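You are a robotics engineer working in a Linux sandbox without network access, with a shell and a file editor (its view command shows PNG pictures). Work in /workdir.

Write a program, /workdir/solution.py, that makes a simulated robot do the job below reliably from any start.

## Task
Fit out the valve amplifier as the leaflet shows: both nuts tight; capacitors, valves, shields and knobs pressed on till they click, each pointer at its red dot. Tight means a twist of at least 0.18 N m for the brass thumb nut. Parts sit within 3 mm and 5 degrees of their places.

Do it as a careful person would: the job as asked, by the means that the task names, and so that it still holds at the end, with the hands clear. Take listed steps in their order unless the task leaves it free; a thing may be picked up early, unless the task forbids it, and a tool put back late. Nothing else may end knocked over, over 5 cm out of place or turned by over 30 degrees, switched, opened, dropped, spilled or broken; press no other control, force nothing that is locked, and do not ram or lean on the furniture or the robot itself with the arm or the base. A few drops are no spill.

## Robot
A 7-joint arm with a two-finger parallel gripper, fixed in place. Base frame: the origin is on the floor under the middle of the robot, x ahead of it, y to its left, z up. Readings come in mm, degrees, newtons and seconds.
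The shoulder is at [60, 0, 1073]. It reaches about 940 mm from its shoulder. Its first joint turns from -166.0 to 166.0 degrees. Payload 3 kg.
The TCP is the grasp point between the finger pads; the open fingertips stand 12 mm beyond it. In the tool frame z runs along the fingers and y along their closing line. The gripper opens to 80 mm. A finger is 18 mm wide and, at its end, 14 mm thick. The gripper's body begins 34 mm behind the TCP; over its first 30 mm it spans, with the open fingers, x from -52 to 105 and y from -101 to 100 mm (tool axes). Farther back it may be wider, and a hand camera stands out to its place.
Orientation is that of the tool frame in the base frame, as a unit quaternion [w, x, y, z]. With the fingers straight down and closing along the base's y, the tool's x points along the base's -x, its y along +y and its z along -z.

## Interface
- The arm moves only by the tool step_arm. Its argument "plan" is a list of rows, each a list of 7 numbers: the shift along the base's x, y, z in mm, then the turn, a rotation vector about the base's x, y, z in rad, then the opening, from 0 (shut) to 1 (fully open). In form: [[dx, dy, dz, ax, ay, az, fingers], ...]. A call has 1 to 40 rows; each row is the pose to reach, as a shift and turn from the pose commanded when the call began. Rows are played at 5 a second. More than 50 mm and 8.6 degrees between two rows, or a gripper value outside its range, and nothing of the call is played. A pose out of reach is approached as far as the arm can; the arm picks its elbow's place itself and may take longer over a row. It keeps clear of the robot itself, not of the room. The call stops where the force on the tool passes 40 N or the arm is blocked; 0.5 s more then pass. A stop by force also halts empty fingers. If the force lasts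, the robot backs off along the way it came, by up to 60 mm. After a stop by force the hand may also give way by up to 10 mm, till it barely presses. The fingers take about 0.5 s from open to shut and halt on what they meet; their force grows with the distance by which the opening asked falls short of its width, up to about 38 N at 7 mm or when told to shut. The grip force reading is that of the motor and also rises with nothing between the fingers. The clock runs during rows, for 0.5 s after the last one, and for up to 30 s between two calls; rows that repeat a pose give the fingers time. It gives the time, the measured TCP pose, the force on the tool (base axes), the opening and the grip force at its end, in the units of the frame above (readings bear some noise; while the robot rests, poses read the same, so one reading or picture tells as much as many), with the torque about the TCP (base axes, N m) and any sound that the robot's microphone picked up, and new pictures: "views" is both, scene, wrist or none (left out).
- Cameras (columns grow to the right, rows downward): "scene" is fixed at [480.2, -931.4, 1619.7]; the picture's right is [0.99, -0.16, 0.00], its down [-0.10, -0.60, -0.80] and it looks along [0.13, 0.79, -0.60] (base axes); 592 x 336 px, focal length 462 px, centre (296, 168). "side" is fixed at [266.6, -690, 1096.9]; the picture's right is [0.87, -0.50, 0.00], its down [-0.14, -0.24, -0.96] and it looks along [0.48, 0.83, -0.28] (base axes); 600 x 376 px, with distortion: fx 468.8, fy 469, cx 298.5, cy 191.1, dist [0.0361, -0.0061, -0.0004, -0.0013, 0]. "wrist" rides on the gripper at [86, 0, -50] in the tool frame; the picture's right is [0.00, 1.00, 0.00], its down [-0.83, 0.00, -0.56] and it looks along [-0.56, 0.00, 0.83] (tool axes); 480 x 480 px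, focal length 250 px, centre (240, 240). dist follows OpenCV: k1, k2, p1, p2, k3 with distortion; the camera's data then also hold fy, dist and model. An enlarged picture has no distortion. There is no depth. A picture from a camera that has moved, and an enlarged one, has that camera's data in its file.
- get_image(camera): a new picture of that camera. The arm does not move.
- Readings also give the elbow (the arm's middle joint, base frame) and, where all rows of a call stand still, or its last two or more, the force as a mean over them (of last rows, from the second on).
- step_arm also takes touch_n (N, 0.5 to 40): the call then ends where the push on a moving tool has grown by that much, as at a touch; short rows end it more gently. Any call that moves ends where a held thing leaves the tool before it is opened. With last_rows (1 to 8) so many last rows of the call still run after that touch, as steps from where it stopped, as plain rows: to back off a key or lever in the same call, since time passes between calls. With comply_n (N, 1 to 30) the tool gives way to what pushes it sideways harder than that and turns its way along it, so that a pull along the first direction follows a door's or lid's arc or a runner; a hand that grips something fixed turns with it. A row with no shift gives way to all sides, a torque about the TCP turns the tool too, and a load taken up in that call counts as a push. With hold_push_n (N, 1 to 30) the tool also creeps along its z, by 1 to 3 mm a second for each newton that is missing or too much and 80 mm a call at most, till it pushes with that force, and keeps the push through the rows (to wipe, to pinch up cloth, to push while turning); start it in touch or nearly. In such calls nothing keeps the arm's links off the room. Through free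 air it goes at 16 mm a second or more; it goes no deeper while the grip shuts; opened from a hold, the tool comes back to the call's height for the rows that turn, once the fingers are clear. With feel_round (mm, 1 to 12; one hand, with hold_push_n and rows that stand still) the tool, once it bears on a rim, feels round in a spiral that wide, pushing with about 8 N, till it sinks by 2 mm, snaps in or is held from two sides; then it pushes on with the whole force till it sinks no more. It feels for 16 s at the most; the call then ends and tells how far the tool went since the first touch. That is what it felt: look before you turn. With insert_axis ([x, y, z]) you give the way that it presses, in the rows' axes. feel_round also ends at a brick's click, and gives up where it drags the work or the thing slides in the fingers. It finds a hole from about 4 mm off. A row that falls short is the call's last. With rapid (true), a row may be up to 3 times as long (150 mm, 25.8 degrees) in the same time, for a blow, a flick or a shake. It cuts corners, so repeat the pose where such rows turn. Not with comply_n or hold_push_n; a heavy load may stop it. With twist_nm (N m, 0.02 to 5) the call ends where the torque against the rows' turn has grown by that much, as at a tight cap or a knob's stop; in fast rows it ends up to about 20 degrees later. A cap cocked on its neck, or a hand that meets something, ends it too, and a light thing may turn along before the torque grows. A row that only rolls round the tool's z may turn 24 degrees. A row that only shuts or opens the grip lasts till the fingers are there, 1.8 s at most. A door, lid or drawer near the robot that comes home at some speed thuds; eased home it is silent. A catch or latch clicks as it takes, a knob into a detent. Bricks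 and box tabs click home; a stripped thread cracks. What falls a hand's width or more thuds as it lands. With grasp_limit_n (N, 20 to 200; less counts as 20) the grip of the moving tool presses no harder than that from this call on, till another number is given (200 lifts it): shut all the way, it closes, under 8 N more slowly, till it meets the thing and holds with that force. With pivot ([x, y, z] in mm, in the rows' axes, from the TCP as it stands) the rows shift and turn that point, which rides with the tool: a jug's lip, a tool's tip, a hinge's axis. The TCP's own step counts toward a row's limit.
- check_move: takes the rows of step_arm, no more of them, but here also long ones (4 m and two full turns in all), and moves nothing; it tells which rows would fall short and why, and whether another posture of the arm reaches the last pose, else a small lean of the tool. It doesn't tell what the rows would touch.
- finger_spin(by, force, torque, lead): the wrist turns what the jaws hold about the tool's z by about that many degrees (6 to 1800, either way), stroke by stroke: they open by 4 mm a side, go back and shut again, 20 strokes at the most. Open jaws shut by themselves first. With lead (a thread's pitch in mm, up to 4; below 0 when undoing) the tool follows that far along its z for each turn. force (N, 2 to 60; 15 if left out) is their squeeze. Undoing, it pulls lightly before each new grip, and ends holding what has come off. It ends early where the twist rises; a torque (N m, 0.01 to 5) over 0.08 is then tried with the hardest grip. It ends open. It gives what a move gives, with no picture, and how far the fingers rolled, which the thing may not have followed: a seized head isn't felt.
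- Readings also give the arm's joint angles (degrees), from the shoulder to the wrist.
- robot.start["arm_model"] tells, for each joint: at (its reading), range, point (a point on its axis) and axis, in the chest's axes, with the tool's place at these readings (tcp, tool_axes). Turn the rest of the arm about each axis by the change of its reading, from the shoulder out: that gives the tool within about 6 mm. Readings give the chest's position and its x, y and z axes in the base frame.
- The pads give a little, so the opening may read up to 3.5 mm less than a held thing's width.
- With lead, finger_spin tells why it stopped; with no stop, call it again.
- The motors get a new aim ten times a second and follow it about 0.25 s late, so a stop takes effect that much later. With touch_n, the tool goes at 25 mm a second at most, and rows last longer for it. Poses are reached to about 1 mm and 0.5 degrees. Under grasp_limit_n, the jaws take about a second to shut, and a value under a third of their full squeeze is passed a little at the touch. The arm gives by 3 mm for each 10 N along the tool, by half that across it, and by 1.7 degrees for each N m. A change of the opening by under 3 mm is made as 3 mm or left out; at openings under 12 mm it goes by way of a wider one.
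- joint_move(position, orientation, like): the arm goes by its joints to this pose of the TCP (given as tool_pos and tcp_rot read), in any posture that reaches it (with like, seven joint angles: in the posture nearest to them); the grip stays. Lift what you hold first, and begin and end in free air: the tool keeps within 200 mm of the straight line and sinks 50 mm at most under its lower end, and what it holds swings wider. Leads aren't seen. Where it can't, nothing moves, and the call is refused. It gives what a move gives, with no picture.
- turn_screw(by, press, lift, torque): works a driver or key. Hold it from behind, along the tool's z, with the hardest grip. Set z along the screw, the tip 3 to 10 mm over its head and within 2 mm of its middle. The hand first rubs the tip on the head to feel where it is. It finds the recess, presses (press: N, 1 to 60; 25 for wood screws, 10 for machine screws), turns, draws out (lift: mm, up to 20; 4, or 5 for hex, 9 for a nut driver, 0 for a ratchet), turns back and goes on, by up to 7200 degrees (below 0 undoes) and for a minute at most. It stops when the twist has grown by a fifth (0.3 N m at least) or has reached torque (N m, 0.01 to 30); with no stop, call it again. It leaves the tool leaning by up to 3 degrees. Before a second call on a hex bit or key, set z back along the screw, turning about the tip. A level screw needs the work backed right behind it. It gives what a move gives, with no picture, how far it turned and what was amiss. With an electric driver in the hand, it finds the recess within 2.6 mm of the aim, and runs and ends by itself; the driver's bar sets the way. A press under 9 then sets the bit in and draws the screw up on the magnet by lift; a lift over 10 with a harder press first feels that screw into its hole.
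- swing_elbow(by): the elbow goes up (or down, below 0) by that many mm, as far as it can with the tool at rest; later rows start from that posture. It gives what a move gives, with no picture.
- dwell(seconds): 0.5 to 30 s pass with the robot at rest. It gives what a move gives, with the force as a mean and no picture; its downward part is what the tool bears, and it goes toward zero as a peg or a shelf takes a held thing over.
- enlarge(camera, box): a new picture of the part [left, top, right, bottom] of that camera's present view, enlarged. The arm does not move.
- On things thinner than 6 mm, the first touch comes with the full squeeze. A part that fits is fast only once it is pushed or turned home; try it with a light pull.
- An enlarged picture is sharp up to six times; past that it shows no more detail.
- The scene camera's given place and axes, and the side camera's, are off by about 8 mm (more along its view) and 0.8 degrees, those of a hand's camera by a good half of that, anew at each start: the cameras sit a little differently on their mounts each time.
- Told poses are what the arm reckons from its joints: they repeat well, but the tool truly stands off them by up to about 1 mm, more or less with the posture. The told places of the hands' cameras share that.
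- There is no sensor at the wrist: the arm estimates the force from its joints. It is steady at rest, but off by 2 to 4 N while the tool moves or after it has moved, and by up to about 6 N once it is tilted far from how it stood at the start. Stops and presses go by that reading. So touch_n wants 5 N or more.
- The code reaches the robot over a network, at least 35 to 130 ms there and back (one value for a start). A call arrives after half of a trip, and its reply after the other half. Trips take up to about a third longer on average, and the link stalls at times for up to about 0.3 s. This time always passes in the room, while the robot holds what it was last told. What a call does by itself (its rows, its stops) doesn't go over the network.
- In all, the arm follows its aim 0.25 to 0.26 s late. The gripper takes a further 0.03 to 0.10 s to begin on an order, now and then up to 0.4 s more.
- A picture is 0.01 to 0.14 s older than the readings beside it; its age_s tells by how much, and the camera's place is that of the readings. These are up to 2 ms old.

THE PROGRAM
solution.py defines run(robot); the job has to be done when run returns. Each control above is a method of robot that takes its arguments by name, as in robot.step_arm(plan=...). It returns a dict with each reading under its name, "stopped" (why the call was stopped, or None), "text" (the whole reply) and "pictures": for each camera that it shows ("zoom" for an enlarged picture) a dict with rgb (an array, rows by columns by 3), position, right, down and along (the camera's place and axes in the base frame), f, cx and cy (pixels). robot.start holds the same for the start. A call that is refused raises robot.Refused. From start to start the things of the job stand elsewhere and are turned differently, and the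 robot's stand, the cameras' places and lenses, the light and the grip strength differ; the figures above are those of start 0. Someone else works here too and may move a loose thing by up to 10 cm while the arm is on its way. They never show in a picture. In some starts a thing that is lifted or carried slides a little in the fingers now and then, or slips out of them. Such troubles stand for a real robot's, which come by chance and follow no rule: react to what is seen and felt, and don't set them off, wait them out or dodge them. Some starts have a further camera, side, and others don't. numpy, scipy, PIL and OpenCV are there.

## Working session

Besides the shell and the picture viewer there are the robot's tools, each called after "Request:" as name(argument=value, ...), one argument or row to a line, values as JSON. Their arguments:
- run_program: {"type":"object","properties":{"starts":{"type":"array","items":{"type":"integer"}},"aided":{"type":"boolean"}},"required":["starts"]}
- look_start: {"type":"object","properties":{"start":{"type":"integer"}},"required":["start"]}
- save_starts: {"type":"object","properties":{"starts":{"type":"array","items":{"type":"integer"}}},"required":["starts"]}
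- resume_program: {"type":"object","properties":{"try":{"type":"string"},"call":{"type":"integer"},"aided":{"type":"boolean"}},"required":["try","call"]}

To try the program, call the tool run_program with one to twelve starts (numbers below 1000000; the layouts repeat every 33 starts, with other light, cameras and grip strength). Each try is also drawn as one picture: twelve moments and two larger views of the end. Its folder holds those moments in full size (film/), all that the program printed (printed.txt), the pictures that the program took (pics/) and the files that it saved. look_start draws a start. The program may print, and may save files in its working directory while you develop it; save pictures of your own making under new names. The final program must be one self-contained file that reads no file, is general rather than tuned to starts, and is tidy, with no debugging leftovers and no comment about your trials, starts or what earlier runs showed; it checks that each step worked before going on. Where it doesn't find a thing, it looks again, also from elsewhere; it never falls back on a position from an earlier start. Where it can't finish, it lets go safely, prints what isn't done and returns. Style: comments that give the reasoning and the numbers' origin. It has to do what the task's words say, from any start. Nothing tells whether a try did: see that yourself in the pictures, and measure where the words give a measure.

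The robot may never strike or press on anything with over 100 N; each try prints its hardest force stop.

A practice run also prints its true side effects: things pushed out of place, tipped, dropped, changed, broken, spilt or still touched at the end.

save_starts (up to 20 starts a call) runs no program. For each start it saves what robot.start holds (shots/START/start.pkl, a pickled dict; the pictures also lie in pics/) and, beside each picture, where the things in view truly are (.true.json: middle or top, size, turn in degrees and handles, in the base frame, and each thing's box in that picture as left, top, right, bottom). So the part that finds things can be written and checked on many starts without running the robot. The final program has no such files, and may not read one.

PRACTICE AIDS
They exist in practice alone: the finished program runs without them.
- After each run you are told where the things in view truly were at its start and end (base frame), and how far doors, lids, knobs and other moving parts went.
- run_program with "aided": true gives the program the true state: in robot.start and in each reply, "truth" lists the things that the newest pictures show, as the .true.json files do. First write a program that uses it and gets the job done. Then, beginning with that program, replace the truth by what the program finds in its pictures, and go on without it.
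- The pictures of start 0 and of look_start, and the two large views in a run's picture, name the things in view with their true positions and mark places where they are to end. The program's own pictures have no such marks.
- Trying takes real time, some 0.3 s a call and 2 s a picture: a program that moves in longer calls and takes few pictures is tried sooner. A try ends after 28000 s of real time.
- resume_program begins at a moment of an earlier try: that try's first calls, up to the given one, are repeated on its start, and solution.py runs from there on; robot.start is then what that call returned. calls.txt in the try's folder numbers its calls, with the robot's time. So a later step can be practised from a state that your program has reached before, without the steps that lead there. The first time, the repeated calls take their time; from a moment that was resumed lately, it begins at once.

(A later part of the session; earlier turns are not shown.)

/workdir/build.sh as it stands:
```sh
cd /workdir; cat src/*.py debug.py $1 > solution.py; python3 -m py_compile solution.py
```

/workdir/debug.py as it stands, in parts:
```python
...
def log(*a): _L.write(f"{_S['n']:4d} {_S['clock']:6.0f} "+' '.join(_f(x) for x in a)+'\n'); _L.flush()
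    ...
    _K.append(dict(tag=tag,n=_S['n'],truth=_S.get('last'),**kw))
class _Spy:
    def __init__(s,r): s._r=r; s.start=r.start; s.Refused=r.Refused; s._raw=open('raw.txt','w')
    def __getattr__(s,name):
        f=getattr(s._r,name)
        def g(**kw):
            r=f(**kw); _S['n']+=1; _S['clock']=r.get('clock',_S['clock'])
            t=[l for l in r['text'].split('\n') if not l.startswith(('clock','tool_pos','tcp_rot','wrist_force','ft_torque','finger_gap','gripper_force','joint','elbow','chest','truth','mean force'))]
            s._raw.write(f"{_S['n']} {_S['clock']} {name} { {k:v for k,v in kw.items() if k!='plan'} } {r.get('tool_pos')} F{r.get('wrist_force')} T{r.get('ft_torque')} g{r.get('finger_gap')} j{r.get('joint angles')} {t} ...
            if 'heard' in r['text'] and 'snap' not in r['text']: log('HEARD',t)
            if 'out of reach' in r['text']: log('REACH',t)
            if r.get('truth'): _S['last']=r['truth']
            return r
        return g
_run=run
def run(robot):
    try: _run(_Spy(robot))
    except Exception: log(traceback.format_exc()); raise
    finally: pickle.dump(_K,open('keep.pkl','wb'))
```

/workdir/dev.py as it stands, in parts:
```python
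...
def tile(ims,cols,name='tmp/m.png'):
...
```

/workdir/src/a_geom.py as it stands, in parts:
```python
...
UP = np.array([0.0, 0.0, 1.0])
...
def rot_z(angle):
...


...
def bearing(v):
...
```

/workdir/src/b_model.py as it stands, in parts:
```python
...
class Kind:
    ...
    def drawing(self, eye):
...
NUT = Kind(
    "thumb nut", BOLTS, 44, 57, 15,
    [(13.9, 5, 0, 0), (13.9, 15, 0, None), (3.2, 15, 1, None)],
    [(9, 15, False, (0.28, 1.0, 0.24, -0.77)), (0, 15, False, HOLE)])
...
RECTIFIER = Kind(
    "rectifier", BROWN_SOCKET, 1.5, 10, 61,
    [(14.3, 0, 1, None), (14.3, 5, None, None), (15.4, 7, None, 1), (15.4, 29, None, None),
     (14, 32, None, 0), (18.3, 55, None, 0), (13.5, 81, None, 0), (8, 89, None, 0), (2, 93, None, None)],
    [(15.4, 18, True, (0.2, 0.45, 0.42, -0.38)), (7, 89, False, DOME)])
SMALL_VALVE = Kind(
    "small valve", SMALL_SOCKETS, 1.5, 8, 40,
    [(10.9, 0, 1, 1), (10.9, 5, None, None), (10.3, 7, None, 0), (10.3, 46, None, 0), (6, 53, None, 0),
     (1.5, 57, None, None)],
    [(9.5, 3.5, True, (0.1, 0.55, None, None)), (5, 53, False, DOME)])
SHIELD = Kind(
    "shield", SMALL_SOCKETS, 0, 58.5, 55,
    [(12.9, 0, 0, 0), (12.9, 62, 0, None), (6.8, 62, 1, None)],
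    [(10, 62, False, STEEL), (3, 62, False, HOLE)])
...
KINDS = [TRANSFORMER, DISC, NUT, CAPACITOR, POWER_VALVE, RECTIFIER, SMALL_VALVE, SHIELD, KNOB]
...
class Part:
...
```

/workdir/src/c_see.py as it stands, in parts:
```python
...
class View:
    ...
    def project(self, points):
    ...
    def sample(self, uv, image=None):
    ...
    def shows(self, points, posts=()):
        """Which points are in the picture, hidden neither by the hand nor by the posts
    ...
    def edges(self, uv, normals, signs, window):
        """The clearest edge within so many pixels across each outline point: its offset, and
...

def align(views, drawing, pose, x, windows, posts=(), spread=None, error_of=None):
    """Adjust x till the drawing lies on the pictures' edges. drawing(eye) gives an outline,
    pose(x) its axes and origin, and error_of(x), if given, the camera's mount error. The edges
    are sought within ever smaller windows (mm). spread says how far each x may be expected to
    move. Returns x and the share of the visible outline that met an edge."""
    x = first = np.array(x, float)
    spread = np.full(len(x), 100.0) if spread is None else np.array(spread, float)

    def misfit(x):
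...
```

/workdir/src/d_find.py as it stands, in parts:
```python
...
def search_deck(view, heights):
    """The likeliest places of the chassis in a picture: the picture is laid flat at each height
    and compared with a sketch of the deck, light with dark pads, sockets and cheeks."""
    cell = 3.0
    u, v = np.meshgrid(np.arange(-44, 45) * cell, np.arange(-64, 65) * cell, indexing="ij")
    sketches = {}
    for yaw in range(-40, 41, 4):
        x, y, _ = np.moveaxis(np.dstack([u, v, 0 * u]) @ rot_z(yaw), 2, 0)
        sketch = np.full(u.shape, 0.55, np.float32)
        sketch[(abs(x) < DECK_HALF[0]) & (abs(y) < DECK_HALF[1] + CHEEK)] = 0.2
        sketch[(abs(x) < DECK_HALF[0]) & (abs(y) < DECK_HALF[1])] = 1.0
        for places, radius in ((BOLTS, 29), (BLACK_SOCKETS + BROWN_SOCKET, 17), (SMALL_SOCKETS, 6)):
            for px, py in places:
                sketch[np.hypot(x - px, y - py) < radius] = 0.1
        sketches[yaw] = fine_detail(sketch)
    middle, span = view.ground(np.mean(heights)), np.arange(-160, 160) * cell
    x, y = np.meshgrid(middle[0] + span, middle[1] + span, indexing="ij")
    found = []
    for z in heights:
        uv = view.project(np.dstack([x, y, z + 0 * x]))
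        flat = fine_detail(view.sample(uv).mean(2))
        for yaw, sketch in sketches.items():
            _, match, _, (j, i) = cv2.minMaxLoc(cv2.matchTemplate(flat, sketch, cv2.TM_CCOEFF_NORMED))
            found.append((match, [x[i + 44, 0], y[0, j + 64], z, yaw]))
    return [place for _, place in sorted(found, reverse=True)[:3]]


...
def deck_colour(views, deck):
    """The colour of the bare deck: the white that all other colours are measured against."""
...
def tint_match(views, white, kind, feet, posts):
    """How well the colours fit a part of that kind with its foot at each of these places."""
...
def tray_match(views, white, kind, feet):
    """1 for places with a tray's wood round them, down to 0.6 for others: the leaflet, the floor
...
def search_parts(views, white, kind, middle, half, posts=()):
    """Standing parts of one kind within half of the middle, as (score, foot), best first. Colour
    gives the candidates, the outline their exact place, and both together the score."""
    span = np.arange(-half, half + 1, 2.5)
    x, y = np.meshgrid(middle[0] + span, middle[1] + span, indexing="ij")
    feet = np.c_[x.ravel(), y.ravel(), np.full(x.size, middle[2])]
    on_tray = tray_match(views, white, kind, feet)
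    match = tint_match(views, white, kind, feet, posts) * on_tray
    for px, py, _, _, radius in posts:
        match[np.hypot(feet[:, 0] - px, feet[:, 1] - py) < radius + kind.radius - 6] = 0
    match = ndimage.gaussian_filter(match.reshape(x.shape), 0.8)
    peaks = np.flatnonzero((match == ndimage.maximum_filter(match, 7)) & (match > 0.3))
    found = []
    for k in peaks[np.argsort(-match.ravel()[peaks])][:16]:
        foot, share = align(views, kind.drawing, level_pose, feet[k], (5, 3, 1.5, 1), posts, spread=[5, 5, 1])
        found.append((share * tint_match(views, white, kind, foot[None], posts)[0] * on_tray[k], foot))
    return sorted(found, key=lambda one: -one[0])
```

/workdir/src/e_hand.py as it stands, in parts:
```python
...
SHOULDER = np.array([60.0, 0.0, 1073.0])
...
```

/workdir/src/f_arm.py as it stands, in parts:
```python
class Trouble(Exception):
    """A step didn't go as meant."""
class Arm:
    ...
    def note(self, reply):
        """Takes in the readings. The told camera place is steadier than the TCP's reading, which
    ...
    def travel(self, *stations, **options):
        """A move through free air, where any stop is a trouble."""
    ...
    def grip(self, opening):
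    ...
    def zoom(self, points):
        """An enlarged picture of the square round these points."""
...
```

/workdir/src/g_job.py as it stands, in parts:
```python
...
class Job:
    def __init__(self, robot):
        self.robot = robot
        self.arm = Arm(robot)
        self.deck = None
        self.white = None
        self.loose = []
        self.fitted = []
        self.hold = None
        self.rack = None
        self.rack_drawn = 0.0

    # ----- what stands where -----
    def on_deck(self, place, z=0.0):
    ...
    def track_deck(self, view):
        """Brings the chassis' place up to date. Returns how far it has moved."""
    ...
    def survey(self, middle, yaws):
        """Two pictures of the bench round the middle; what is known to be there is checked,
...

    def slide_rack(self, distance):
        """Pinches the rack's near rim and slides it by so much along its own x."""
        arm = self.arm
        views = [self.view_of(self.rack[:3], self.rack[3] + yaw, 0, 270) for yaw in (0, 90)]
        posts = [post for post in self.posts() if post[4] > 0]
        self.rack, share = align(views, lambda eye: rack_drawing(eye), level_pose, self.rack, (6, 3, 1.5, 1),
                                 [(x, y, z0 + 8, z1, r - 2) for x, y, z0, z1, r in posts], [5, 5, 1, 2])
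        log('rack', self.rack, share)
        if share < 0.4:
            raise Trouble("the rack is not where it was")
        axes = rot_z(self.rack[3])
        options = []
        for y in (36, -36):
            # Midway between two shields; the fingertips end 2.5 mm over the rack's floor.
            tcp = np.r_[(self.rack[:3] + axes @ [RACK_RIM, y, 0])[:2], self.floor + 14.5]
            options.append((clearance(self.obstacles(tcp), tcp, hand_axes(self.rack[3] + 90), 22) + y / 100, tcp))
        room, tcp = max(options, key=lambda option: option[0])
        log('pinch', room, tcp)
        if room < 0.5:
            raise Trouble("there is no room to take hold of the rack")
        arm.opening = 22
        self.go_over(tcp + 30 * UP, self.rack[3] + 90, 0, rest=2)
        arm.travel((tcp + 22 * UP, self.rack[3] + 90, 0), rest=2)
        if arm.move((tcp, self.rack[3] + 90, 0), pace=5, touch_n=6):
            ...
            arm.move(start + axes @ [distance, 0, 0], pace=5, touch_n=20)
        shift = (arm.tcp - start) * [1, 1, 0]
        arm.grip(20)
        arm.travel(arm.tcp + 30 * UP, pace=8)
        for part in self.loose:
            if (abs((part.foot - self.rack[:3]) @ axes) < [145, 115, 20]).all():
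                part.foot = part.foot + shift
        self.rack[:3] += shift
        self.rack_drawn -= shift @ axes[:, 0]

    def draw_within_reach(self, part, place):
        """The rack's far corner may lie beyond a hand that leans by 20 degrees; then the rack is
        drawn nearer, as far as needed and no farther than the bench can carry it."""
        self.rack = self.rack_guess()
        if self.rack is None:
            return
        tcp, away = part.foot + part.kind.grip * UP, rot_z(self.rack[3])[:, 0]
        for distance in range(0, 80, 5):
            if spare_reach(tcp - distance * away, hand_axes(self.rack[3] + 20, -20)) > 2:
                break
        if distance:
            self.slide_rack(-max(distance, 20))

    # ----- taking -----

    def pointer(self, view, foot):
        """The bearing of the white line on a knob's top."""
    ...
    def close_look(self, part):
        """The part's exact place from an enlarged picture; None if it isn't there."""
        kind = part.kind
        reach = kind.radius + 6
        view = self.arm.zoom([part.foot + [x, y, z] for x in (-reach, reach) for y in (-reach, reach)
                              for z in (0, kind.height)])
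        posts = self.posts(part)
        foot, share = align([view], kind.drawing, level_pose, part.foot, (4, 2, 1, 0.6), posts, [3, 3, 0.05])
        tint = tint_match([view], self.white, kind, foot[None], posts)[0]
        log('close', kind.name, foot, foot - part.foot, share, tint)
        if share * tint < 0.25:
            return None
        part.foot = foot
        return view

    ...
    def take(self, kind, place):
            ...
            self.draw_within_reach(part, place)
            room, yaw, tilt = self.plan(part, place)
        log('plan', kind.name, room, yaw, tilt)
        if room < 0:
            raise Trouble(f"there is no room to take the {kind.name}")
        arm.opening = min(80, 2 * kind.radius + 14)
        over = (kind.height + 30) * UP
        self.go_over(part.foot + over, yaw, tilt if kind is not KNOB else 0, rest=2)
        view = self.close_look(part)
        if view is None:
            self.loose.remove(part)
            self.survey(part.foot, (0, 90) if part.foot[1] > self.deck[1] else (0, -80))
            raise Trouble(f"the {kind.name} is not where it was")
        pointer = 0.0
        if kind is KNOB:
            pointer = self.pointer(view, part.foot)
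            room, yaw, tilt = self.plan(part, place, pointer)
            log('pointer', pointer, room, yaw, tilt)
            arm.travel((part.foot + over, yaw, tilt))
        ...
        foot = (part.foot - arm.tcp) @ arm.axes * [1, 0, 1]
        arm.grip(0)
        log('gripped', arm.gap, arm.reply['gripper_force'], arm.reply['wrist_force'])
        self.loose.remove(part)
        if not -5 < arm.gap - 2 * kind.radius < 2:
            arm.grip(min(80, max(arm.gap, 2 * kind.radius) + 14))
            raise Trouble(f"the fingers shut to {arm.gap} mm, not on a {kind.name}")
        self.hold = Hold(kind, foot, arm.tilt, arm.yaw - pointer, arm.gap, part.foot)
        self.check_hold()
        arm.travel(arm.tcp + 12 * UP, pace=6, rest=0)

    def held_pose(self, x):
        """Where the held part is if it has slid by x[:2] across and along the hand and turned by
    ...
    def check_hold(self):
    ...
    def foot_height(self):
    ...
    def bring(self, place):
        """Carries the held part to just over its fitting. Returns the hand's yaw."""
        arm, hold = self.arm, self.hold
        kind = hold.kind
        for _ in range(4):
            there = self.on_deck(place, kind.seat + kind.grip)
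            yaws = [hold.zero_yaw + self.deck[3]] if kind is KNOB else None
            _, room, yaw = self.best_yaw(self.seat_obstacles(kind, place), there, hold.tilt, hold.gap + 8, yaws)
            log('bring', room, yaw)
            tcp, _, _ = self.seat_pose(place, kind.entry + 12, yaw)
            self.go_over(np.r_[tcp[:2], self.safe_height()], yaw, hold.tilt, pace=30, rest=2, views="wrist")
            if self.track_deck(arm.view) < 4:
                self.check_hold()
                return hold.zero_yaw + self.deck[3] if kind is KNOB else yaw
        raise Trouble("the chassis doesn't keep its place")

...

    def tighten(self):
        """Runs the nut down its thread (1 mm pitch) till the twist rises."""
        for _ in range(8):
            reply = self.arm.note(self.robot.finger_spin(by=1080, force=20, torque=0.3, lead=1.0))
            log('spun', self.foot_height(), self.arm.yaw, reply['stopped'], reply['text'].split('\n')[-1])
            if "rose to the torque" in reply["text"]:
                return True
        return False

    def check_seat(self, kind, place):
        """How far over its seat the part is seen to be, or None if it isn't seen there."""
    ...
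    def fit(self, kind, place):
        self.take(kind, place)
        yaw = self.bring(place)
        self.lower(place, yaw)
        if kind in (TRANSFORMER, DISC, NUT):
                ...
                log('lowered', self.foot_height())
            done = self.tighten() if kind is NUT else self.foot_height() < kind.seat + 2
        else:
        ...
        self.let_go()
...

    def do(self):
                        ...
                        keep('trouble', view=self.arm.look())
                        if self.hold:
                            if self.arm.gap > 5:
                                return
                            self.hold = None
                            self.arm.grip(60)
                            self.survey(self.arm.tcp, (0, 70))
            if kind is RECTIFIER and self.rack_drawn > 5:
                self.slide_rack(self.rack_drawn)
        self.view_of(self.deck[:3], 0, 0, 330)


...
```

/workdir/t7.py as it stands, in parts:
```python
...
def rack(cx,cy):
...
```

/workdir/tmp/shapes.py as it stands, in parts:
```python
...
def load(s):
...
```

View /workdir/tmp/m.png

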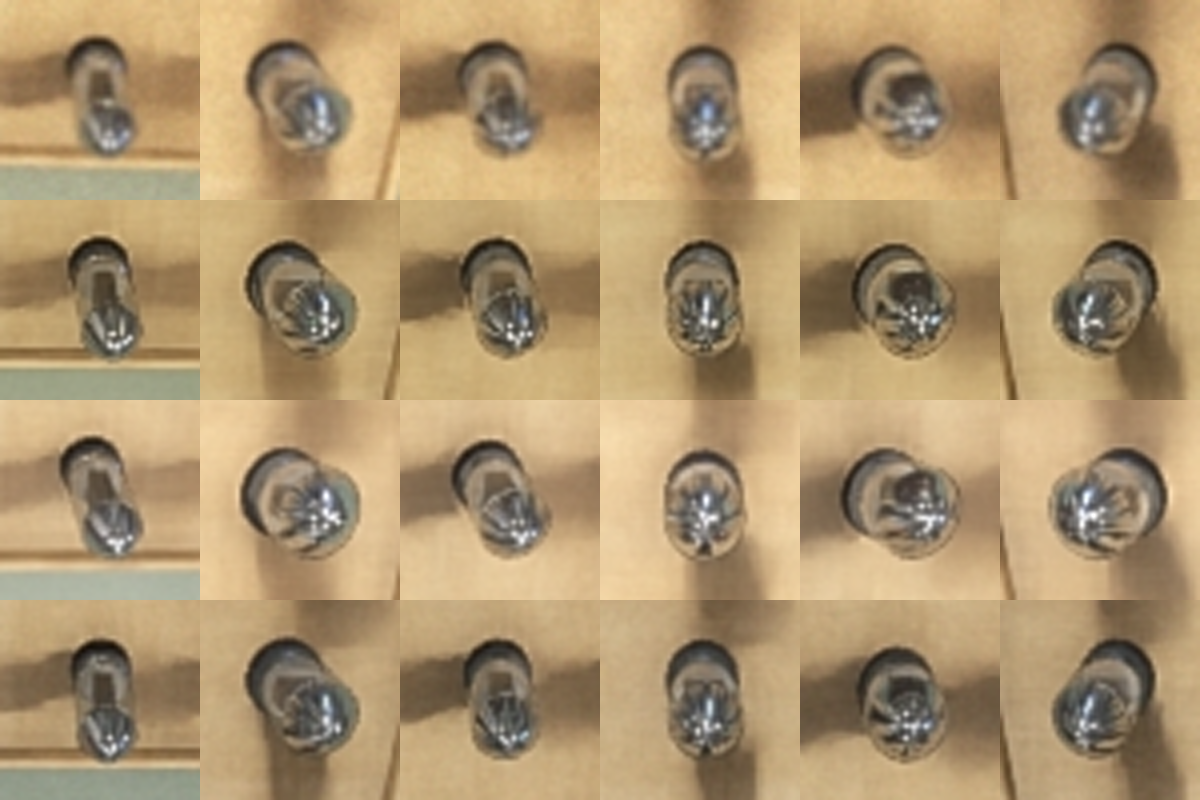

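```bash
cd /workdir && cat > ed.py <<'EOF'
def sub(f,a,b,c=1):
    f='/workdir/src/'+f; s=open(f).read(); assert a in s,(f,a); open(f,'w').write(s.replace(a,b,c))
EOF
python3 - <<'EOF'
from ed import sub
sub('c_see.py','def align(','''def sweep(views, drawing, origin, half, posts=()):
    """Of the places within half of the origin, on its level, that at which the drawing lies on
    the most edges. It gives align() a start where the first guess is too rough for it."""
    x, y = np.meshgrid(*[np.linspace(-half, half, 15)] * 2)
    origins = origin + np.c_[x.ravel(), y.ravel(), 0 * x.ravel()]
    total = -1e-6 * np.hypot(x, y).ravel()
    for view in views:
        points, tangents, signs = drawing(view.eye - origin)
        keep = view.shows(points + origin, posts)
        if keep.any():
            _, normals = view.normals(points[keep] + origin, tangents[keep])
            width = max(0.7, half / 14 * view.f / np.linalg.norm(view.eye - origin))
            soft = cv2.GaussianBlur(view.rgb, (0, 0), width)
            uv = view.project(origins[:, None] + points[keep])
            slope = view.sample(uv + width * normals, soft) - view.sample(uv - width * normals, soft)
            total += np.sqrt(np.linalg.norm(slope, axis=2) * (slope.sum(2) * signs[keep] >= 0)).sum(1)
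    return origins[total.argmax()]


def align(''')
sub('d_find.py','''        foot, share = align(views, kind.drawing, level_pose, feet[k], (5, 3, 1.5, 1), posts, spread=[5, 5, 1])
''','''        foot = sweep(views, kind.drawing, feet[k], 10, posts)
        foot, share = align(views, kind.drawing, level_pose, foot, (3, 1.5, 1), posts, spread=[5, 5, 1])
''')
EOF
python3 t8.py | cut -d'|' -f1; python3 t6.py
```

```text
34 [(0.59, 1), (0.57, 1), (0.51, 1), (0.32, 141), (0.24, 267), (0.2, 87)] 
37 [(0.58, 1), (0.56, 1), (0.49, 0), (0.26, 159), (0.25, 66), (0.24, 296)] 
38 [(0.53, 2), (0.52, 1), (0.32, 94), (0.32, 56), (0.28, 103), (0.26, 113)] 
39 [(0.66, 0), (0.59, 1), (0.58, 0), (0.23, 159), (0.16, 126), (0.15, 55)] 
40 [(0.7, 1), (0.63, 1), (0.61, 2), (0.27, 60), (0.26, 207), (0.24, 152)] 
41 [(0.69, 1), (0.59, 1), (0.55, 1), (0.2, 105), (0.18, 72), (0.18, 112)] 
43 [(0.69, 1), (0.64, 1), (0.53, 1), (0.26, 151), (0.24, 92), (0.22, 66)] 
44 [(0.58, 0), (0.52, 0), (0.47, 0), (0.22, 103), (0.21, 115), (0.21, 134)] 
45 [(0.67, 1), (0.6, 1), (0.18, 74), (0.18, 51), (0.17, 52), (0.17, 109)] 
34 11.0; 37 10.2; MISS 38 small [569. 382.]
MISS 38 small [566. 310.]
38 12.5; 39 11.3; 40 9.0; MISS 41 small [616. 480.]
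41 7.8; MISS 43 small [616. 358.]
43 8.1; 44 8.8; MISS 45 small [665. 430.]
45 10.9; 
transformer [0.63 0.71 0.76] [(0.14, 'rectifier', 38), (0.13, 'rectifier', 43)] [(0.11, '', 38), (0.09, '', 45)] [ 0.65  0.17 -0.33] [1.06 1.04 0.44]
disc [0.83 0.86 0.92] [(0.22, 'capacitor', 44), (0.21, 'rectifier', 45)] [(0.21, '', 39), (0.21, '', 37)] [0.39 0.37 0.29] [0.96 0.91 0.37]
nut [0.81 0.87 0.92] [(0.29, 'rectifier', 45), (0.28, 'rectifier', 41)] [(0.17, '', 39), (0.17, '', 38)] [ 0.26  0.54 -0.5 ] [0.99 0.93 0.34]
capacitor [0.52 0.62 0.7 ] [(0.31, 'capacitor', 40), (0.28, 'power', 43)] [(0.1, '', 38), (0.09, '', 38)] [0.48 0.3  0.61] [1.15 0.99 0.34]
power [0.5  0.55 0.66] [(0.3, 'shield', 41), (0.25, 'shield', 44)] [(0.24, '', 45), (0.18, '', 38)] [0.29 0.28 0.59] [1.14 0.84 0.4 ]
rectifier [0.65 0.66 0.7 ] [(0.48, 'power', 39), (0.46, 'power', 37)] [(0.21, '', 38), (0.16, '', 38)] [0.43 0.49 0.29] [0.97 0.83 0.24]
small [0.47 0.51 0.59] [(0.64, 'power', 40), (0.63, 'power', 44)] [(0.41, '', 41), (0.35, '', 45)] [0.08 0.52 0.38] [0.97 0.78 0.26]
shield [0.64 0.78 0.91] [(0.25, 'power', 41), (0.25, 'power', 41)] [(0.21, '', 45), (0.21, '', 41)] [0.21 0.57 0.38] [1.05 0.82 0.27]
knob [0.35 0.62 0.74] [] [(0.1, '', 43), (0.1, '', 37)] [ 0.27  0.46 -0.27] [0.98 0.87 0.32]
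```

```bash
cd /workdir && cat > tmp/x.py <<'EOF'
exec(open('/workdir/dev.py').read()); exec(open('tmp/shapes.py').read())
KN=dict(zip('transformer disc nut capacitor power rectifier small shield knob'.split(),KINDS))
ims=[]
for s in (38,45):
    V,deck,parts=load(s); white=deck_colour(V[1:7],deck); W=V[7:9]
    posts=[Part(KN[k],np.r_[p,deck[2]-47]).post for k,p in parts if k!='small']
    middle=deck[:3]+[0,320,-47]; span=np.arange(-230,231,2.5); x,y=np.meshgrid(middle[0]+span,middle[1]+span,indexing='ij'); feet=np.c_[x.ravel(),y.ravel(),np.full(x.size,middle[2])]
    a=tint_match(W,white,SMALL_VALVE,feet,posts).reshape(x.shape); b=tray_match(W,white,SMALL_VALVE,feet).reshape(x.shape)
    m=ndimage.gaussian_filter(a*b,.8); pk=(m==ndimage.maximum_filter(m,7))&(m>.3); print(pk.sum(),np.sort(m[pk])[::-1][:25])
    for im in (a,b,m):
        im=cv2.resize(np.dstack([im*255]*3).astype(np.uint8),None,fx=2.5,fy=2.5)
        for k,p in parts:
            if k=='small': cv2.circle(im,(int(p[1]-middle[1]+231),int(p[0]-middle[0]+231)),14,(255,0,0))
        ims.append(im)
tile(ims,3)
EOF
python3 tmp/x.py
```

```text
77 [0.74 0.73 0.7  0.69 0.68 0.67 0.66 0.66 0.66 0.65 0.65 0.64 0.63 0.62 0.62 0.61 0.59 0.58 0.58 0.58 0.58 0.57 0.56 0.56 0.55]
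91 [0.68 0.66 0.65 0.64 0.64 0.64 0.64 0.64 0.63 0.63 0.63 0.63 0.63 0.62 0.62 0.62 0.62 0.61 0.6  0.6  0.6  0.59 0.59 0.59 0.57]
```

View /workdir/tmp/m.png

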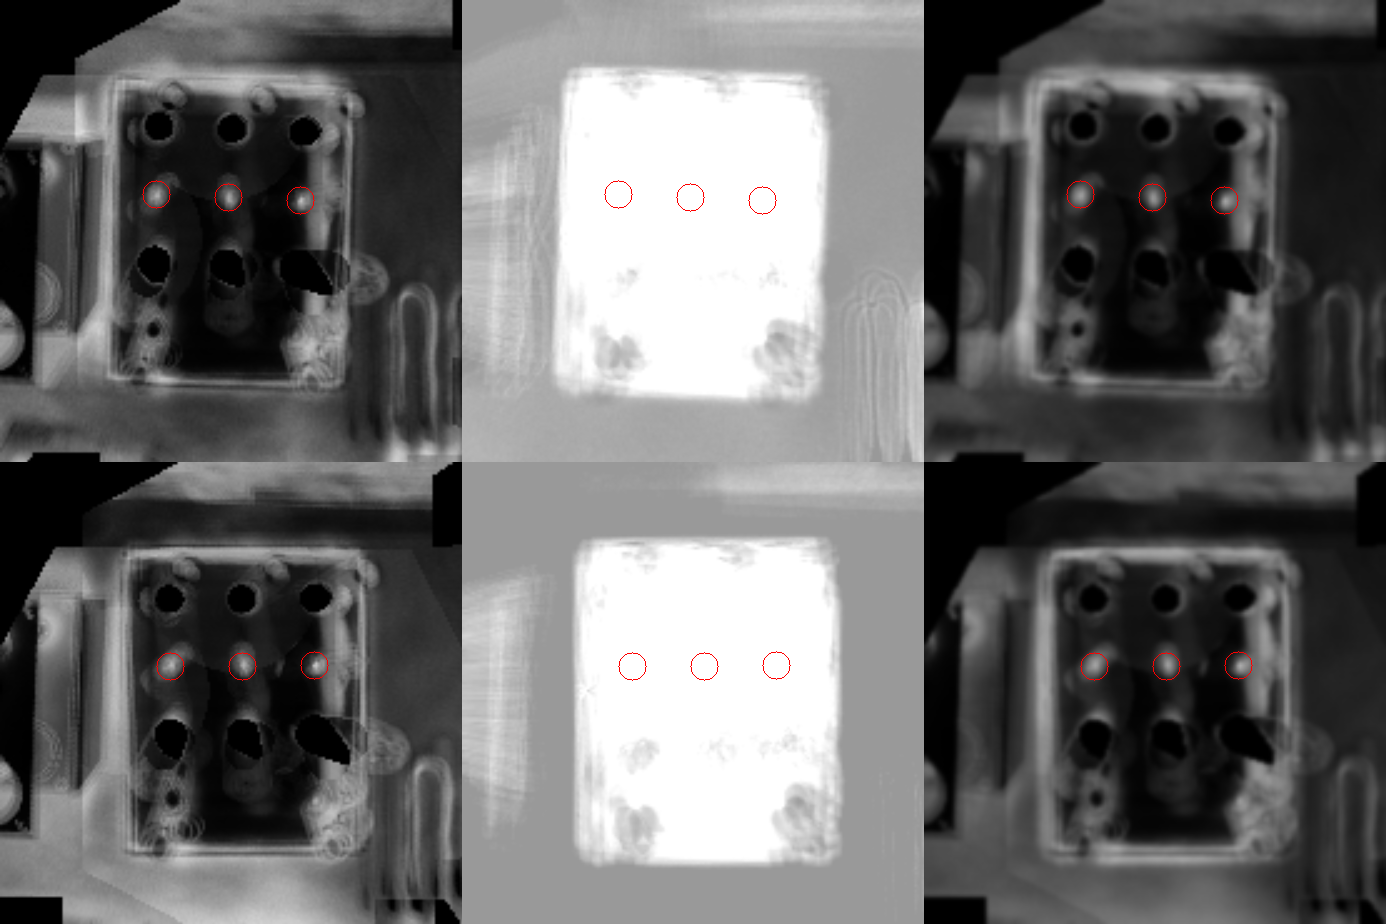

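```bash
cd /workdir && python3 - <<'EOF'
from ed import sub
sub('d_find.py','''    found = []
    for k in peaks[np.argsort(-match.ravel()[peaks])][:16]:''','''    # A part gives a lone peak, whereas a rim or a cable gives a ridge.
    around = ndimage.maximum_filter(match, footprint=abs(np.hypot(*np.mgrid[-6:7, -6:7]) - 5.5) < 0.6)
    found = []
    for k in peaks[np.argsort((0.7 * around - match).ravel()[peaks])][:16]:''')
EOF
python3 t8.py | cut -d'|' -f1; python3 t6.py
```

```text
34 [(0.59, 1), (0.57, 1), (0.51, 1), (0.32, 141), (0.2, 87), (0.19, 155)] 
37 [(0.58, 1), (0.56, 1), (0.49, 0), (0.26, 159), (0.25, 66), (0.24, 296)] 
38 [(0.53, 2), (0.52, 1), (0.48, 1), (0.32, 94), (0.32, 56), (0.28, 103)] 
39 [(0.66, 0), (0.59, 1), (0.58, 0), (0.23, 159), (0.16, 277), (0.15, 55)] 
40 [(0.7, 1), (0.63, 1), (0.61, 2), (0.27, 60), (0.26, 207), (0.24, 152)] 
41 [(0.69, 1), (0.59, 1), (0.55, 1), (0.21, 127), (0.2, 105), (0.2, 153)] 
43 [(0.69, 1), (0.64, 1), (0.53, 1), (0.26, 151), (0.19, 56), (0.13, 56)] 
44 [(0.58, 0), (0.52, 0), (0.47, 0), (0.22, 103), (0.21, 134), (0.2, 115)] 
45 [(0.67, 1), (0.6, 1), (0.6, 1), (0.17, 109), (0.16, 110), (0.16, 68)] 
34 14.1; 37 10.7; 38 12.3; 39 12.0; 40 11.2; 41 10.7; 43 11.2; 44 10.0; 45 10.7; 
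transformer [0.63 0.71 0.76] [(0.14, 'rectifier', 38), (0.13, 'rectifier', 43)] [(0.11, '', 38), (0.09, '', 45)] [ 0.65  0.17 -0.33] [1.06 1.04 0.44]
disc [0.83 0.86 0.92] [(0.22, 'capacitor', 44), (0.21, 'rectifier', 45)] [(0.21, '', 39), (0.21, '', 37)] [0.39 0.37 0.29] [0.96 0.91 0.37]
nut [0.81 0.87 0.92] [(0.29, 'rectifier', 45), (0.28, 'rectifier', 41)] [(0.17, '', 39), (0.17, '', 38)] [ 0.26  0.54 -0.5 ] [0.99 0.93 0.34]
capacitor [0.52 0.62 0.7 ] [(0.28, 'power', 43), (0.27, 'disc', 39)] [(0.1, '', 38), (0.09, '', 38)] [0.48 0.3  0.61] [1.15 0.99 0.34]
power [0.5  0.55 0.66] [(0.3, 'shield', 41), (0.26, 'shield', 38)] [(0.24, '', 45), (0.18, '', 38)] [0.27 0.29 0.61] [1.13 0.84 0.39]
rectifier [0.65 0.66 0.7 ] [(0.48, 'power', 39), (0.46, 'power', 37)] [(0.21, '', 38), (0.16, '', 38)] [0.43 0.49 0.29] [0.97 0.83 0.24]
small [0.47 0.5  0.58] [(0.64, 'power', 40), (0.63, 'power', 44)] [(0.41, '', 41), (0.35, '', 45)] [0.19 0.51 0.43] [1.03 0.83 0.28]
shield [0.64 0.78 0.91] [(0.25, 'power', 41), (0.25, 'power', 41)] [(0.21, '', 45), (0.21, '', 41)] [0.21 0.57 0.38] [1.05 0.82 0.27]
knob [0.35 0.62 0.74] [] [(0.1, '', 43), (0.1, '', 37)] [ 0.27  0.46 -0.27] [0.98 0.87 0.32]
```

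```bash
cd /workdir && python3 - <<'EOF'
from ed import sub
sub('g_job.py','''        reach = kind.radius + 6
        view = self.arm.zoom([part.foot + [x, y, z] for x in (-reach, reach) for y in (-reach, reach)
                              for z in (0, kind.height)])
        posts = self.posts(part)
        foot, share = align([view], kind.drawing, level_pose, part.foot, (4, 2, 1, 0.6), posts, [3, 3, 0.05])
''','''        reach = kind.radius + 10
        view = self.arm.zoom([part.foot + [x, y, z] for x in (-reach, reach) for y in (-reach, reach)
                              for z in (0, kind.height)])
        posts = self.posts(part)
        foot = sweep([view], kind.drawing, part.foot, 8, posts)
        foot, share = align([view], kind.drawing, level_pose, foot, (2, 1, 0.6), posts, [3, 3, 0.05])
        keep('close', kind=kind.name, view=view, foot=foot)
''')
sub('g_job.py','''        self.rack_drawn = 0.0
''','''        self.rack_home = None
''')
sub('g_job.py','''    def slide_rack(self, distance):
        """Pinches the rack's near rim and slides it by so much along its own x."""
        arm = self.arm
        views''','''    def measure_rack(self):
        """Brings the rack's place up to date, and with it that of the parts in it."""
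        before = self.rack
        views''')
sub('g_job.py','''            raise Trouble("the rack is not where it was")
        axes = rot_z(self.rack[3])
''','''            raise Trouble("the rack is not where it was")

    def slide_rack(self, distance):
        """Pinches the rack's near rim and slides it by so much along its own x."""
        arm = self.arm
        axes = rot_z(self.rack[3])
''')
sub('g_job.py','''        self.rack_drawn -= shift @ axes[:, 0]
''','')
sub('g_job.py','''        if distance:
            self.slide_rack(-max(distance, 20))
''','''        if distance:
            self.measure_rack()
            if self.rack_home is None:
                self.rack_home = self.rack.copy()
            self.slide_rack(-max(distance, 20))
''')
sub('g_job.py','''            if kind is RECTIFIER and self.rack_drawn > 5:
                self.slide_rack(self.rack_drawn)
''','''            if kind is SHIELD and self.rack_home is not None:
                self.measure_rack()
                self.slide_rack(np.linalg.norm(self.rack_home[:2] - self.rack[:2]))
''')
sub('g_job.py','''        for _ in range(8):
            reply = self.arm.note(self.robot.finger_spin(by=1080, force=20, torque=0.3, lead=1.0))
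            log('spun', self.foot_height(), self.arm.yaw, reply['stopped'], reply['text'].split('\\n')[-1])
            if "rose to the torque" in reply["text"]:
                return True
        return False
''','''        for force in (20, *[40] * 7):
            reply = self.arm.note(self.robot.finger_spin(by=1080, force=force, torque=0.25, lead=1.0))
            log('spun', self.foot_height(), self.arm.yaw, reply['stopped'], reply['text'].split('\\n')[-3:])
            if ("rose to the torque" in reply["text"] or self.foot_height() < NUT.seat - 1) and self.nut_holds(place):
                return True
        return False

    def rib_angle(self, foot):
        """Where the nut's 24 ribs stand, as an angle of which one turn is the step from rib to rib."""
        view = self.arm.zoom([foot + [x, y, z] for x in (-15, 15) for y in (-15, 15) for z in (0, 15)])
        foot, _ = align([view], NUT.drawing, level_pose, foot, (3, 1.5, 0.8, 0.5), spread=[2, 2, 2])
        a = np.radians(bearing(view.eye - foot) + np.arange(-45, 45, 0.25))
        z = np.linspace(6.5, 13.5, 15)[:, None]
        flank = foot + np.dstack([13.9 * np.cos(a) + 0 * z, 13.9 * np.sin(a) + 0 * z, z + 0 * a])
        light = np.log(view.sample(view.project(flank)).mean((0, 2)) + 5)
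        grooves = ndimage.grey_closing(light, 11) - light
        keep('rib', view=view, foot=foot, yaw=self.arm.yaw)
        phase = grooves @ np.exp(24j * a) / grooves.sum()
        log('rib', self.arm.yaw, foot[2] - self.deck[2], np.degrees(np.angle(phase)), abs(phase), self.arm.gap)
        return np.degrees(np.angle(phase))

    def nut_holds(self, place):
        arm = self.arm
        seat = self.on_deck(place, NUT.seat)
        tcp = np.r_[seat[:2], seat[2] + NUT.grip - 0.5]
        yaw = bearing(tcp - SHOULDER) + 50
        arm.opening = 40
        arm.travel((tcp, yaw, 0), rest=2)
        arm.grip(0)
        arm.travel((tcp, yaw - 90, 0))
        angles = [self.rib_angle(seat)]
        for k in (1, 2):
            arm.travel((tcp, yaw - 90 - 6 * k, 0))
            angles.append(self.rib_angle(seat))
        arm.grip(40)
        return True
''')
sub('g_job.py','def tighten(self):','def tighten(self, place):')
sub('g_job.py','self.tighten() if','self.tighten(place) if')
sub('g_job.py','''        self.check_hold()
        arm.travel(arm.tcp + 12 * UP, pace=6, rest=0)
''','''        self.check_hold()
        arm.travel(arm.tcp + 12 * UP, pace=6, rest=0)
        log('lifted', arm.gap)
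''')
sub('g_job.py','''            if self.track_deck(arm.view) < 4:
''','''            spy()
            if arm.gap < hold.gap - 4:
                raise Trouble(f"the {kind.name} has slipped out")
            if self.track_deck(arm.view) < 4:
''')
sub('g_job.py','''        view = self.close_look(part)
''','''        spy()
        view = self.close_look(part)
''')
sub('g_job.py','''                        if self.hold:
                            if self.arm.gap > 5:
                                return
''','''                        spy()
                        if self.hold:
                            if self.arm.gap > 5:
                                return
''')
sub('g_job.py','''                            self.survey(self.arm.tcp, (0, 70))
''','''                            self.survey(self.arm.tcp, (0, 70))
                else:
                    return
''')
s=open('/workdir/debug.py').read()
s=s.replace("class _Spy:","""def spy():
    r=_S['robot'].get_image(camera='scene')
    if r.get('truth'): keep('truth')
class _Spy:""").replace("    try: _run(_Spy(robot))","    _S['robot']=_Spy(robot)\n    try: _run(_S['robot'])")
open('/workdir/debug.py','w').write(s)
EOF
sh build.sh
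```

```text
(no output)
```

Request:
run_program(
  starts=[1,2,5,10],
  aided=true,
)

```text
start 1: the program ran to its end; ended at 927 s after 415 calls; force stops 1, the hardest at 40 N; side effects: none; picture: runs/017_start1/film.png
truly, at the start (base frame, mm): amplifier chassis middle [612.0, 171.0, 794.0], turned -90.0 degrees; ring transformer middle [698.0, -94.0, 763.0], turned -83.0 degrees; clamp disc middle [618.0, -103.0, 749.0], turned -83.0 degrees; ring transformer middle [710.0, -197.0, 763.0], turned -83.0 degrees; clamp disc middle [630.0, -206.0, 749.0], turned -83.0 degrees; small valve middle [567.0, 548.0, 773.0], turned -89.0 degrees; valve shield middle [499.0, 547.0, 776.0], turned -89.0 degrees; small valve middle [568.0, 476.0, 773.0], turned -89.0 degrees; valve shield middle [500.0, 475.0, 776.0], turned -89.0 degrees; small valve middle [570.0, 404.0, 773.0], turned -89.0 degrees; valve shield middle [502.0, 403.0, 776.0], turned -89.0 degrees; rectifier valve middle [635.0, 549.0, 791.0], turned -89.0 degrees; power valve middle [636.0, 477.0, 786.0], turned -89.0 degrees; power valve middle [638.0, 405.0, 786.0], turned -89.0 degrees; can capacitor middle [703.0, 551.0, 770.0], turned -89.0 degrees; can capacitor middle [706.0, 407.0, 770.0], turned -89.0 degrees
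truly, at the end (base frame, mm): amplifier chassis middle [611.0, 170.0, 794.0], turned -90.0 degrees; ring transformer middle [670.0, 55.0, 810.0], turned -47.0 degrees; clamp disc middle [670.0, 55.0, 832.0], turned -119.0 degrees; ring transformer middle [672.0, 285.0, 810.0], turned -46.0 degrees; clamp disc middle [673.0, 285.0, 832.0], turned -54.0 degrees; small valve middle [547.0, 296.0, 822.0], turned -46.0 degrees; valve shield middle [546.0, 296.0, 823.0], turned -58.0 degrees; small valve middle [546.0, 243.0, 822.0], turned -167.0 degrees; valve shield middle [546.0, 243.0, 823.0], turned 175.0 degrees; small valve middle [546.0, 190.0, 822.0], turned -135.0 degrees; valve shield middle [545.0, 190.0, 823.0], turned -139.0 degrees; rectifier valve middle [609.0, 246.0, 840.0], turned -108.0 degrees; power valve middle [608.0, 171.0, 835.0], turned -113.0 degrees; power valve middle [607.0, 96.0, 835.0], turned -125.0 degrees; can capacitor middle [675.0, 201.0, 818.0], turned -74.0 degrees; can capacitor middle [675.0, 142.0, 821.0], turned -83.0 degrees
the arm was stopped on its way (stopped in row 5: the held thing left the tool; the commanded pose is now the measured one)
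the arm was stopped on its way (stopped in row 5: the held thing left the tool; the commanded pose is now the measured one)
the thumb nut is not where it was
the knob is not where it was
the knob is not where it was
the knob is not where it was
the knob is not where it was

start 2: the program ran to its end; ended at 1133 s after 448 calls; force stops 1, the hardest at 40 N; side effects: none; picture: runs/017_start2/film.png
truly, at the start (base frame, mm): amplifier chassis middle [667.0, 12.0, 794.0], turned -90.0 degrees; ring transformer middle [755.0, -248.0, 763.0], turned -92.0 degrees; clamp disc middle [675.0, -246.0, 749.0], turned -92.0 degrees; ring transformer middle [752.0, -352.0, 763.0], turned -92.0 degrees; clamp disc middle [672.0, -350.0, 749.0], turned -92.0 degrees; small valve middle [616.0, 402.0, 773.0], turned -90.0 degrees; valve shield middle [548.0, 402.0, 776.0], turned -90.0 degrees; small valve middle [616.0, 330.0, 773.0], turned -90.0 degrees; valve shield middle [548.0, 330.0, 776.0], turned -90.0 degrees; small valve middle [616.0, 258.0, 773.0], turned -90.0 degrees; valve shield middle [548.0, 258.0, 776.0], turned -90.0 degrees; rectifier valve middle [684.0, 402.0, 791.0], turned -90.0 degrees; power valve middle [684.0, 330.0, 786.0], turned -90.0 degrees; power valve middle [684.0, 258.0, 786.0], turned -90.0 degrees; can capacitor middle [752.0, 402.0, 770.0], turned -90.0 degrees; can capacitor middle [752.0, 258.0, 770.0], turned -90.0 degrees
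truly, at the end (base frame, mm): amplifier chassis middle [667.0, 13.0, 794.0], turned -90.0 degrees; ring transformer middle [728.0, -101.0, 810.0], turned -81.0 degrees; clamp disc middle [728.0, -102.0, 832.0], turned -165.0 degrees; ring transformer middle [726.0, 128.0, 810.0], turned -54.0 degrees; clamp disc middle [726.0, 129.0, 832.0], turned -55.0 degrees; small valve middle [601.0, 137.0, 822.0], turned -162.0 degrees; valve shield middle [600.0, 84.0, 823.0], turned 179.0 degrees; small valve middle [600.0, 84.0, 822.0], turned -162.0 degrees; valve shield middle [600.0, 137.0, 823.0], turned -177.0 degrees; small valve middle [601.0, 31.0, 822.0], turned -97.0 degrees; valve shield middle [601.0, 31.0, 823.0], turned -126.0 degrees; rectifier valve middle [663.0, 87.0, 840.0], turned -126.0 degrees; power valve middle [663.0, 13.0, 834.0], turned -127.0 degrees; power valve middle [664.0, -62.0, 835.0], turned -118.0 degrees; can capacitor middle [730.0, 46.0, 822.0], turned -80.0 degrees; can capacitor middle [732.0, -16.0, 818.0], turned -108.0 degrees
the arm was stopped on its way (stopped in row 8: the held thing left the tool; the commanded pose is now the measured one)
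the fingers shut to 44.5 mm, not on a shield
the knob is not where it was

start 5: the program ran to its end; ended at 840 s after 219 calls; force stops 0; side effects: none; picture: runs/017_start5/film.png
truly, at the start (base frame, mm): amplifier chassis middle [601.0, 64.0, 794.0], turned -93.0 degrees; ring transformer middle [684.0, -222.0, 763.0], turned -92.0 degrees; clamp disc middle [604.0, -220.0, 749.0], turned -92.0 degrees; ring transformer middle [680.0, -326.0, 763.0], turned -92.0 degrees; clamp disc middle [600.0, -323.0, 749.0], turned -92.0 degrees; small valve middle [572.0, 454.0, 773.0], turned -92.0 degrees; valve shield middle [504.0, 457.0, 776.0], turned -92.0 degrees; small valve middle [569.0, 382.0, 773.0], turned -92.0 degrees; valve shield middle [501.0, 385.0, 776.0], turned -92.0 degrees; small valve middle [567.0, 310.0, 773.0], turned -92.0 degrees; valve shield middle [499.0, 313.0, 776.0], turned -92.0 degrees; rectifier valve middle [640.0, 452.0, 791.0], turned -92.0 degrees; power valve middle [637.0, 380.0, 786.0], turned -92.0 degrees; power valve middle [634.0, 308.0, 786.0], turned -92.0 degrees; can capacitor middle [708.0, 449.0, 770.0], turned -92.0 degrees; can capacitor middle [702.0, 305.0, 770.0], turned -92.0 degrees
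truly, at the end (base frame, mm): amplifier chassis middle [601.0, 64.0, 794.0], turned -93.0 degrees; ring transformer middle [655.0, -53.0, 810.0], turned -78.0 degrees; clamp disc middle [656.0, -53.0, 832.0], turned -55.0 degrees; ring transformer middle [666.0, 176.0, 810.0], turned -48.0 degrees; clamp disc middle [667.0, 176.0, 832.0], turned -45.0 degrees; small valve middle [572.0, 454.0, 773.0], turned -92.0 degrees; valve shield middle [504.0, 457.0, 776.0], turned -92.0 degrees; small valve middle [569.0, 382.0, 773.0], turned -92.0 degrees; valve shield middle [501.0, 385.0, 776.0], turned -92.0 degrees; small valve middle [567.0, 310.0, 773.0], turned -92.0 degrees; valve shield middle [499.0, 313.0, 776.0], turned -92.0 degrees; rectifier valve middle [640.0, 452.0, 791.0], turned -92.0 degrees; power valve middle [637.0, 380.0, 786.0], turned -92.0 degrees; power valve middle [634.0, 308.0, 786.0], turned -92.0 degrees; can capacitor middle [714.0, 357.0, 758.0], turned -159.0 degrees; can capacitor middle [666.0, 30.0, 821.0], turned -99.0 degrees
the arm was stopped on its way (stopped in row 12: the held thing left the tool; the commanded pose is now the measured one)
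no capacitor is to be seen
no capacitor is to be seen
no capacitor is to be seen

start 10: the program ran to its end; ended at 1138 s after 394 calls; force stops 0; side effects: va shield1 on the floor; picture: runs/017_start10/film.png
truly, at the start (base frame, mm): amplifier chassis middle [685.0, 110.0, 794.0], turned -84.0 degrees; ring transformer middle [760.0, -157.0, 763.0], turned -85.0 degrees; clamp disc middle [681.0, -164.0, 749.0], turned -85.0 degrees; ring transformer middle [769.0, -260.0, 763.0], turned -85.0 degrees; clamp disc middle [690.0, -267.0, 749.0], turned -85.0 degrees; small valve middle [616.0, 502.0, 773.0], turned -90.0 degrees; valve shield middle [548.0, 502.0, 776.0], turned -90.0 degrees; small valve middle [616.0, 430.0, 773.0], turned -90.0 degrees; valve shield middle [548.0, 430.0, 776.0], turned -90.0 degrees; small valve middle [616.0, 358.0, 773.0], turned -90.0 degrees; valve shield middle [548.0, 358.0, 776.0], turned -90.0 degrees; rectifier valve middle [684.0, 502.0, 791.0], turned -90.0 degrees; power valve middle [684.0, 430.0, 786.0], turned -90.0 degrees; power valve middle [684.0, 358.0, 786.0], turned -90.0 degrees; can capacitor middle [752.0, 502.0, 770.0], turned -90.0 degrees; can capacitor middle [752.0, 358.0, 770.0], turned -90.0 degrees
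truly, at the end (base frame, mm): amplifier chassis middle [684.0, 111.0, 794.0], turned -84.0 degrees; ring transformer middle [757.0, 3.0, 810.0], turned -73.0 degrees; clamp disc middle [757.0, 3.0, 832.0], turned -40.0 degrees; ring transformer middle [732.0, 232.0, 810.0], turned -56.0 degrees; clamp disc middle [732.0, 232.0, 832.0], turned -43.0 degrees; small valve middle [605.0, 228.0, 822.0], turned -160.0 degrees; valve shield middle [560.0, 471.0, 758.0], turned -133.0 degrees; small valve middle [613.0, 176.0, 822.0], turned -180.0 degrees; valve shield middle [112.0, 726.0, 13.0], turned -132.0 degrees; small valve middle [617.0, 122.0, 822.0], turned -90.0 degrees; valve shield middle [617.0, 122.0, 823.0], turned -126.0 degrees; rectifier valve middle [673.0, 185.0, 840.0], turned -123.0 degrees; power valve middle [680.0, 110.0, 835.0], turned -126.0 degrees; power valve middle [689.0, 36.0, 835.0], turned -118.0 degrees; can capacitor middle [747.0, 147.0, 822.0], turned -126.0 degrees; can capacitor middle [751.0, 88.0, 817.0], turned -51.0 degrees
the arm was stopped on its way (stopped in row 3: the held thing left the tool; the commanded pose is now the measured one)
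no shield is to be seen
no shield is to be seen
no shield is to be seen
```

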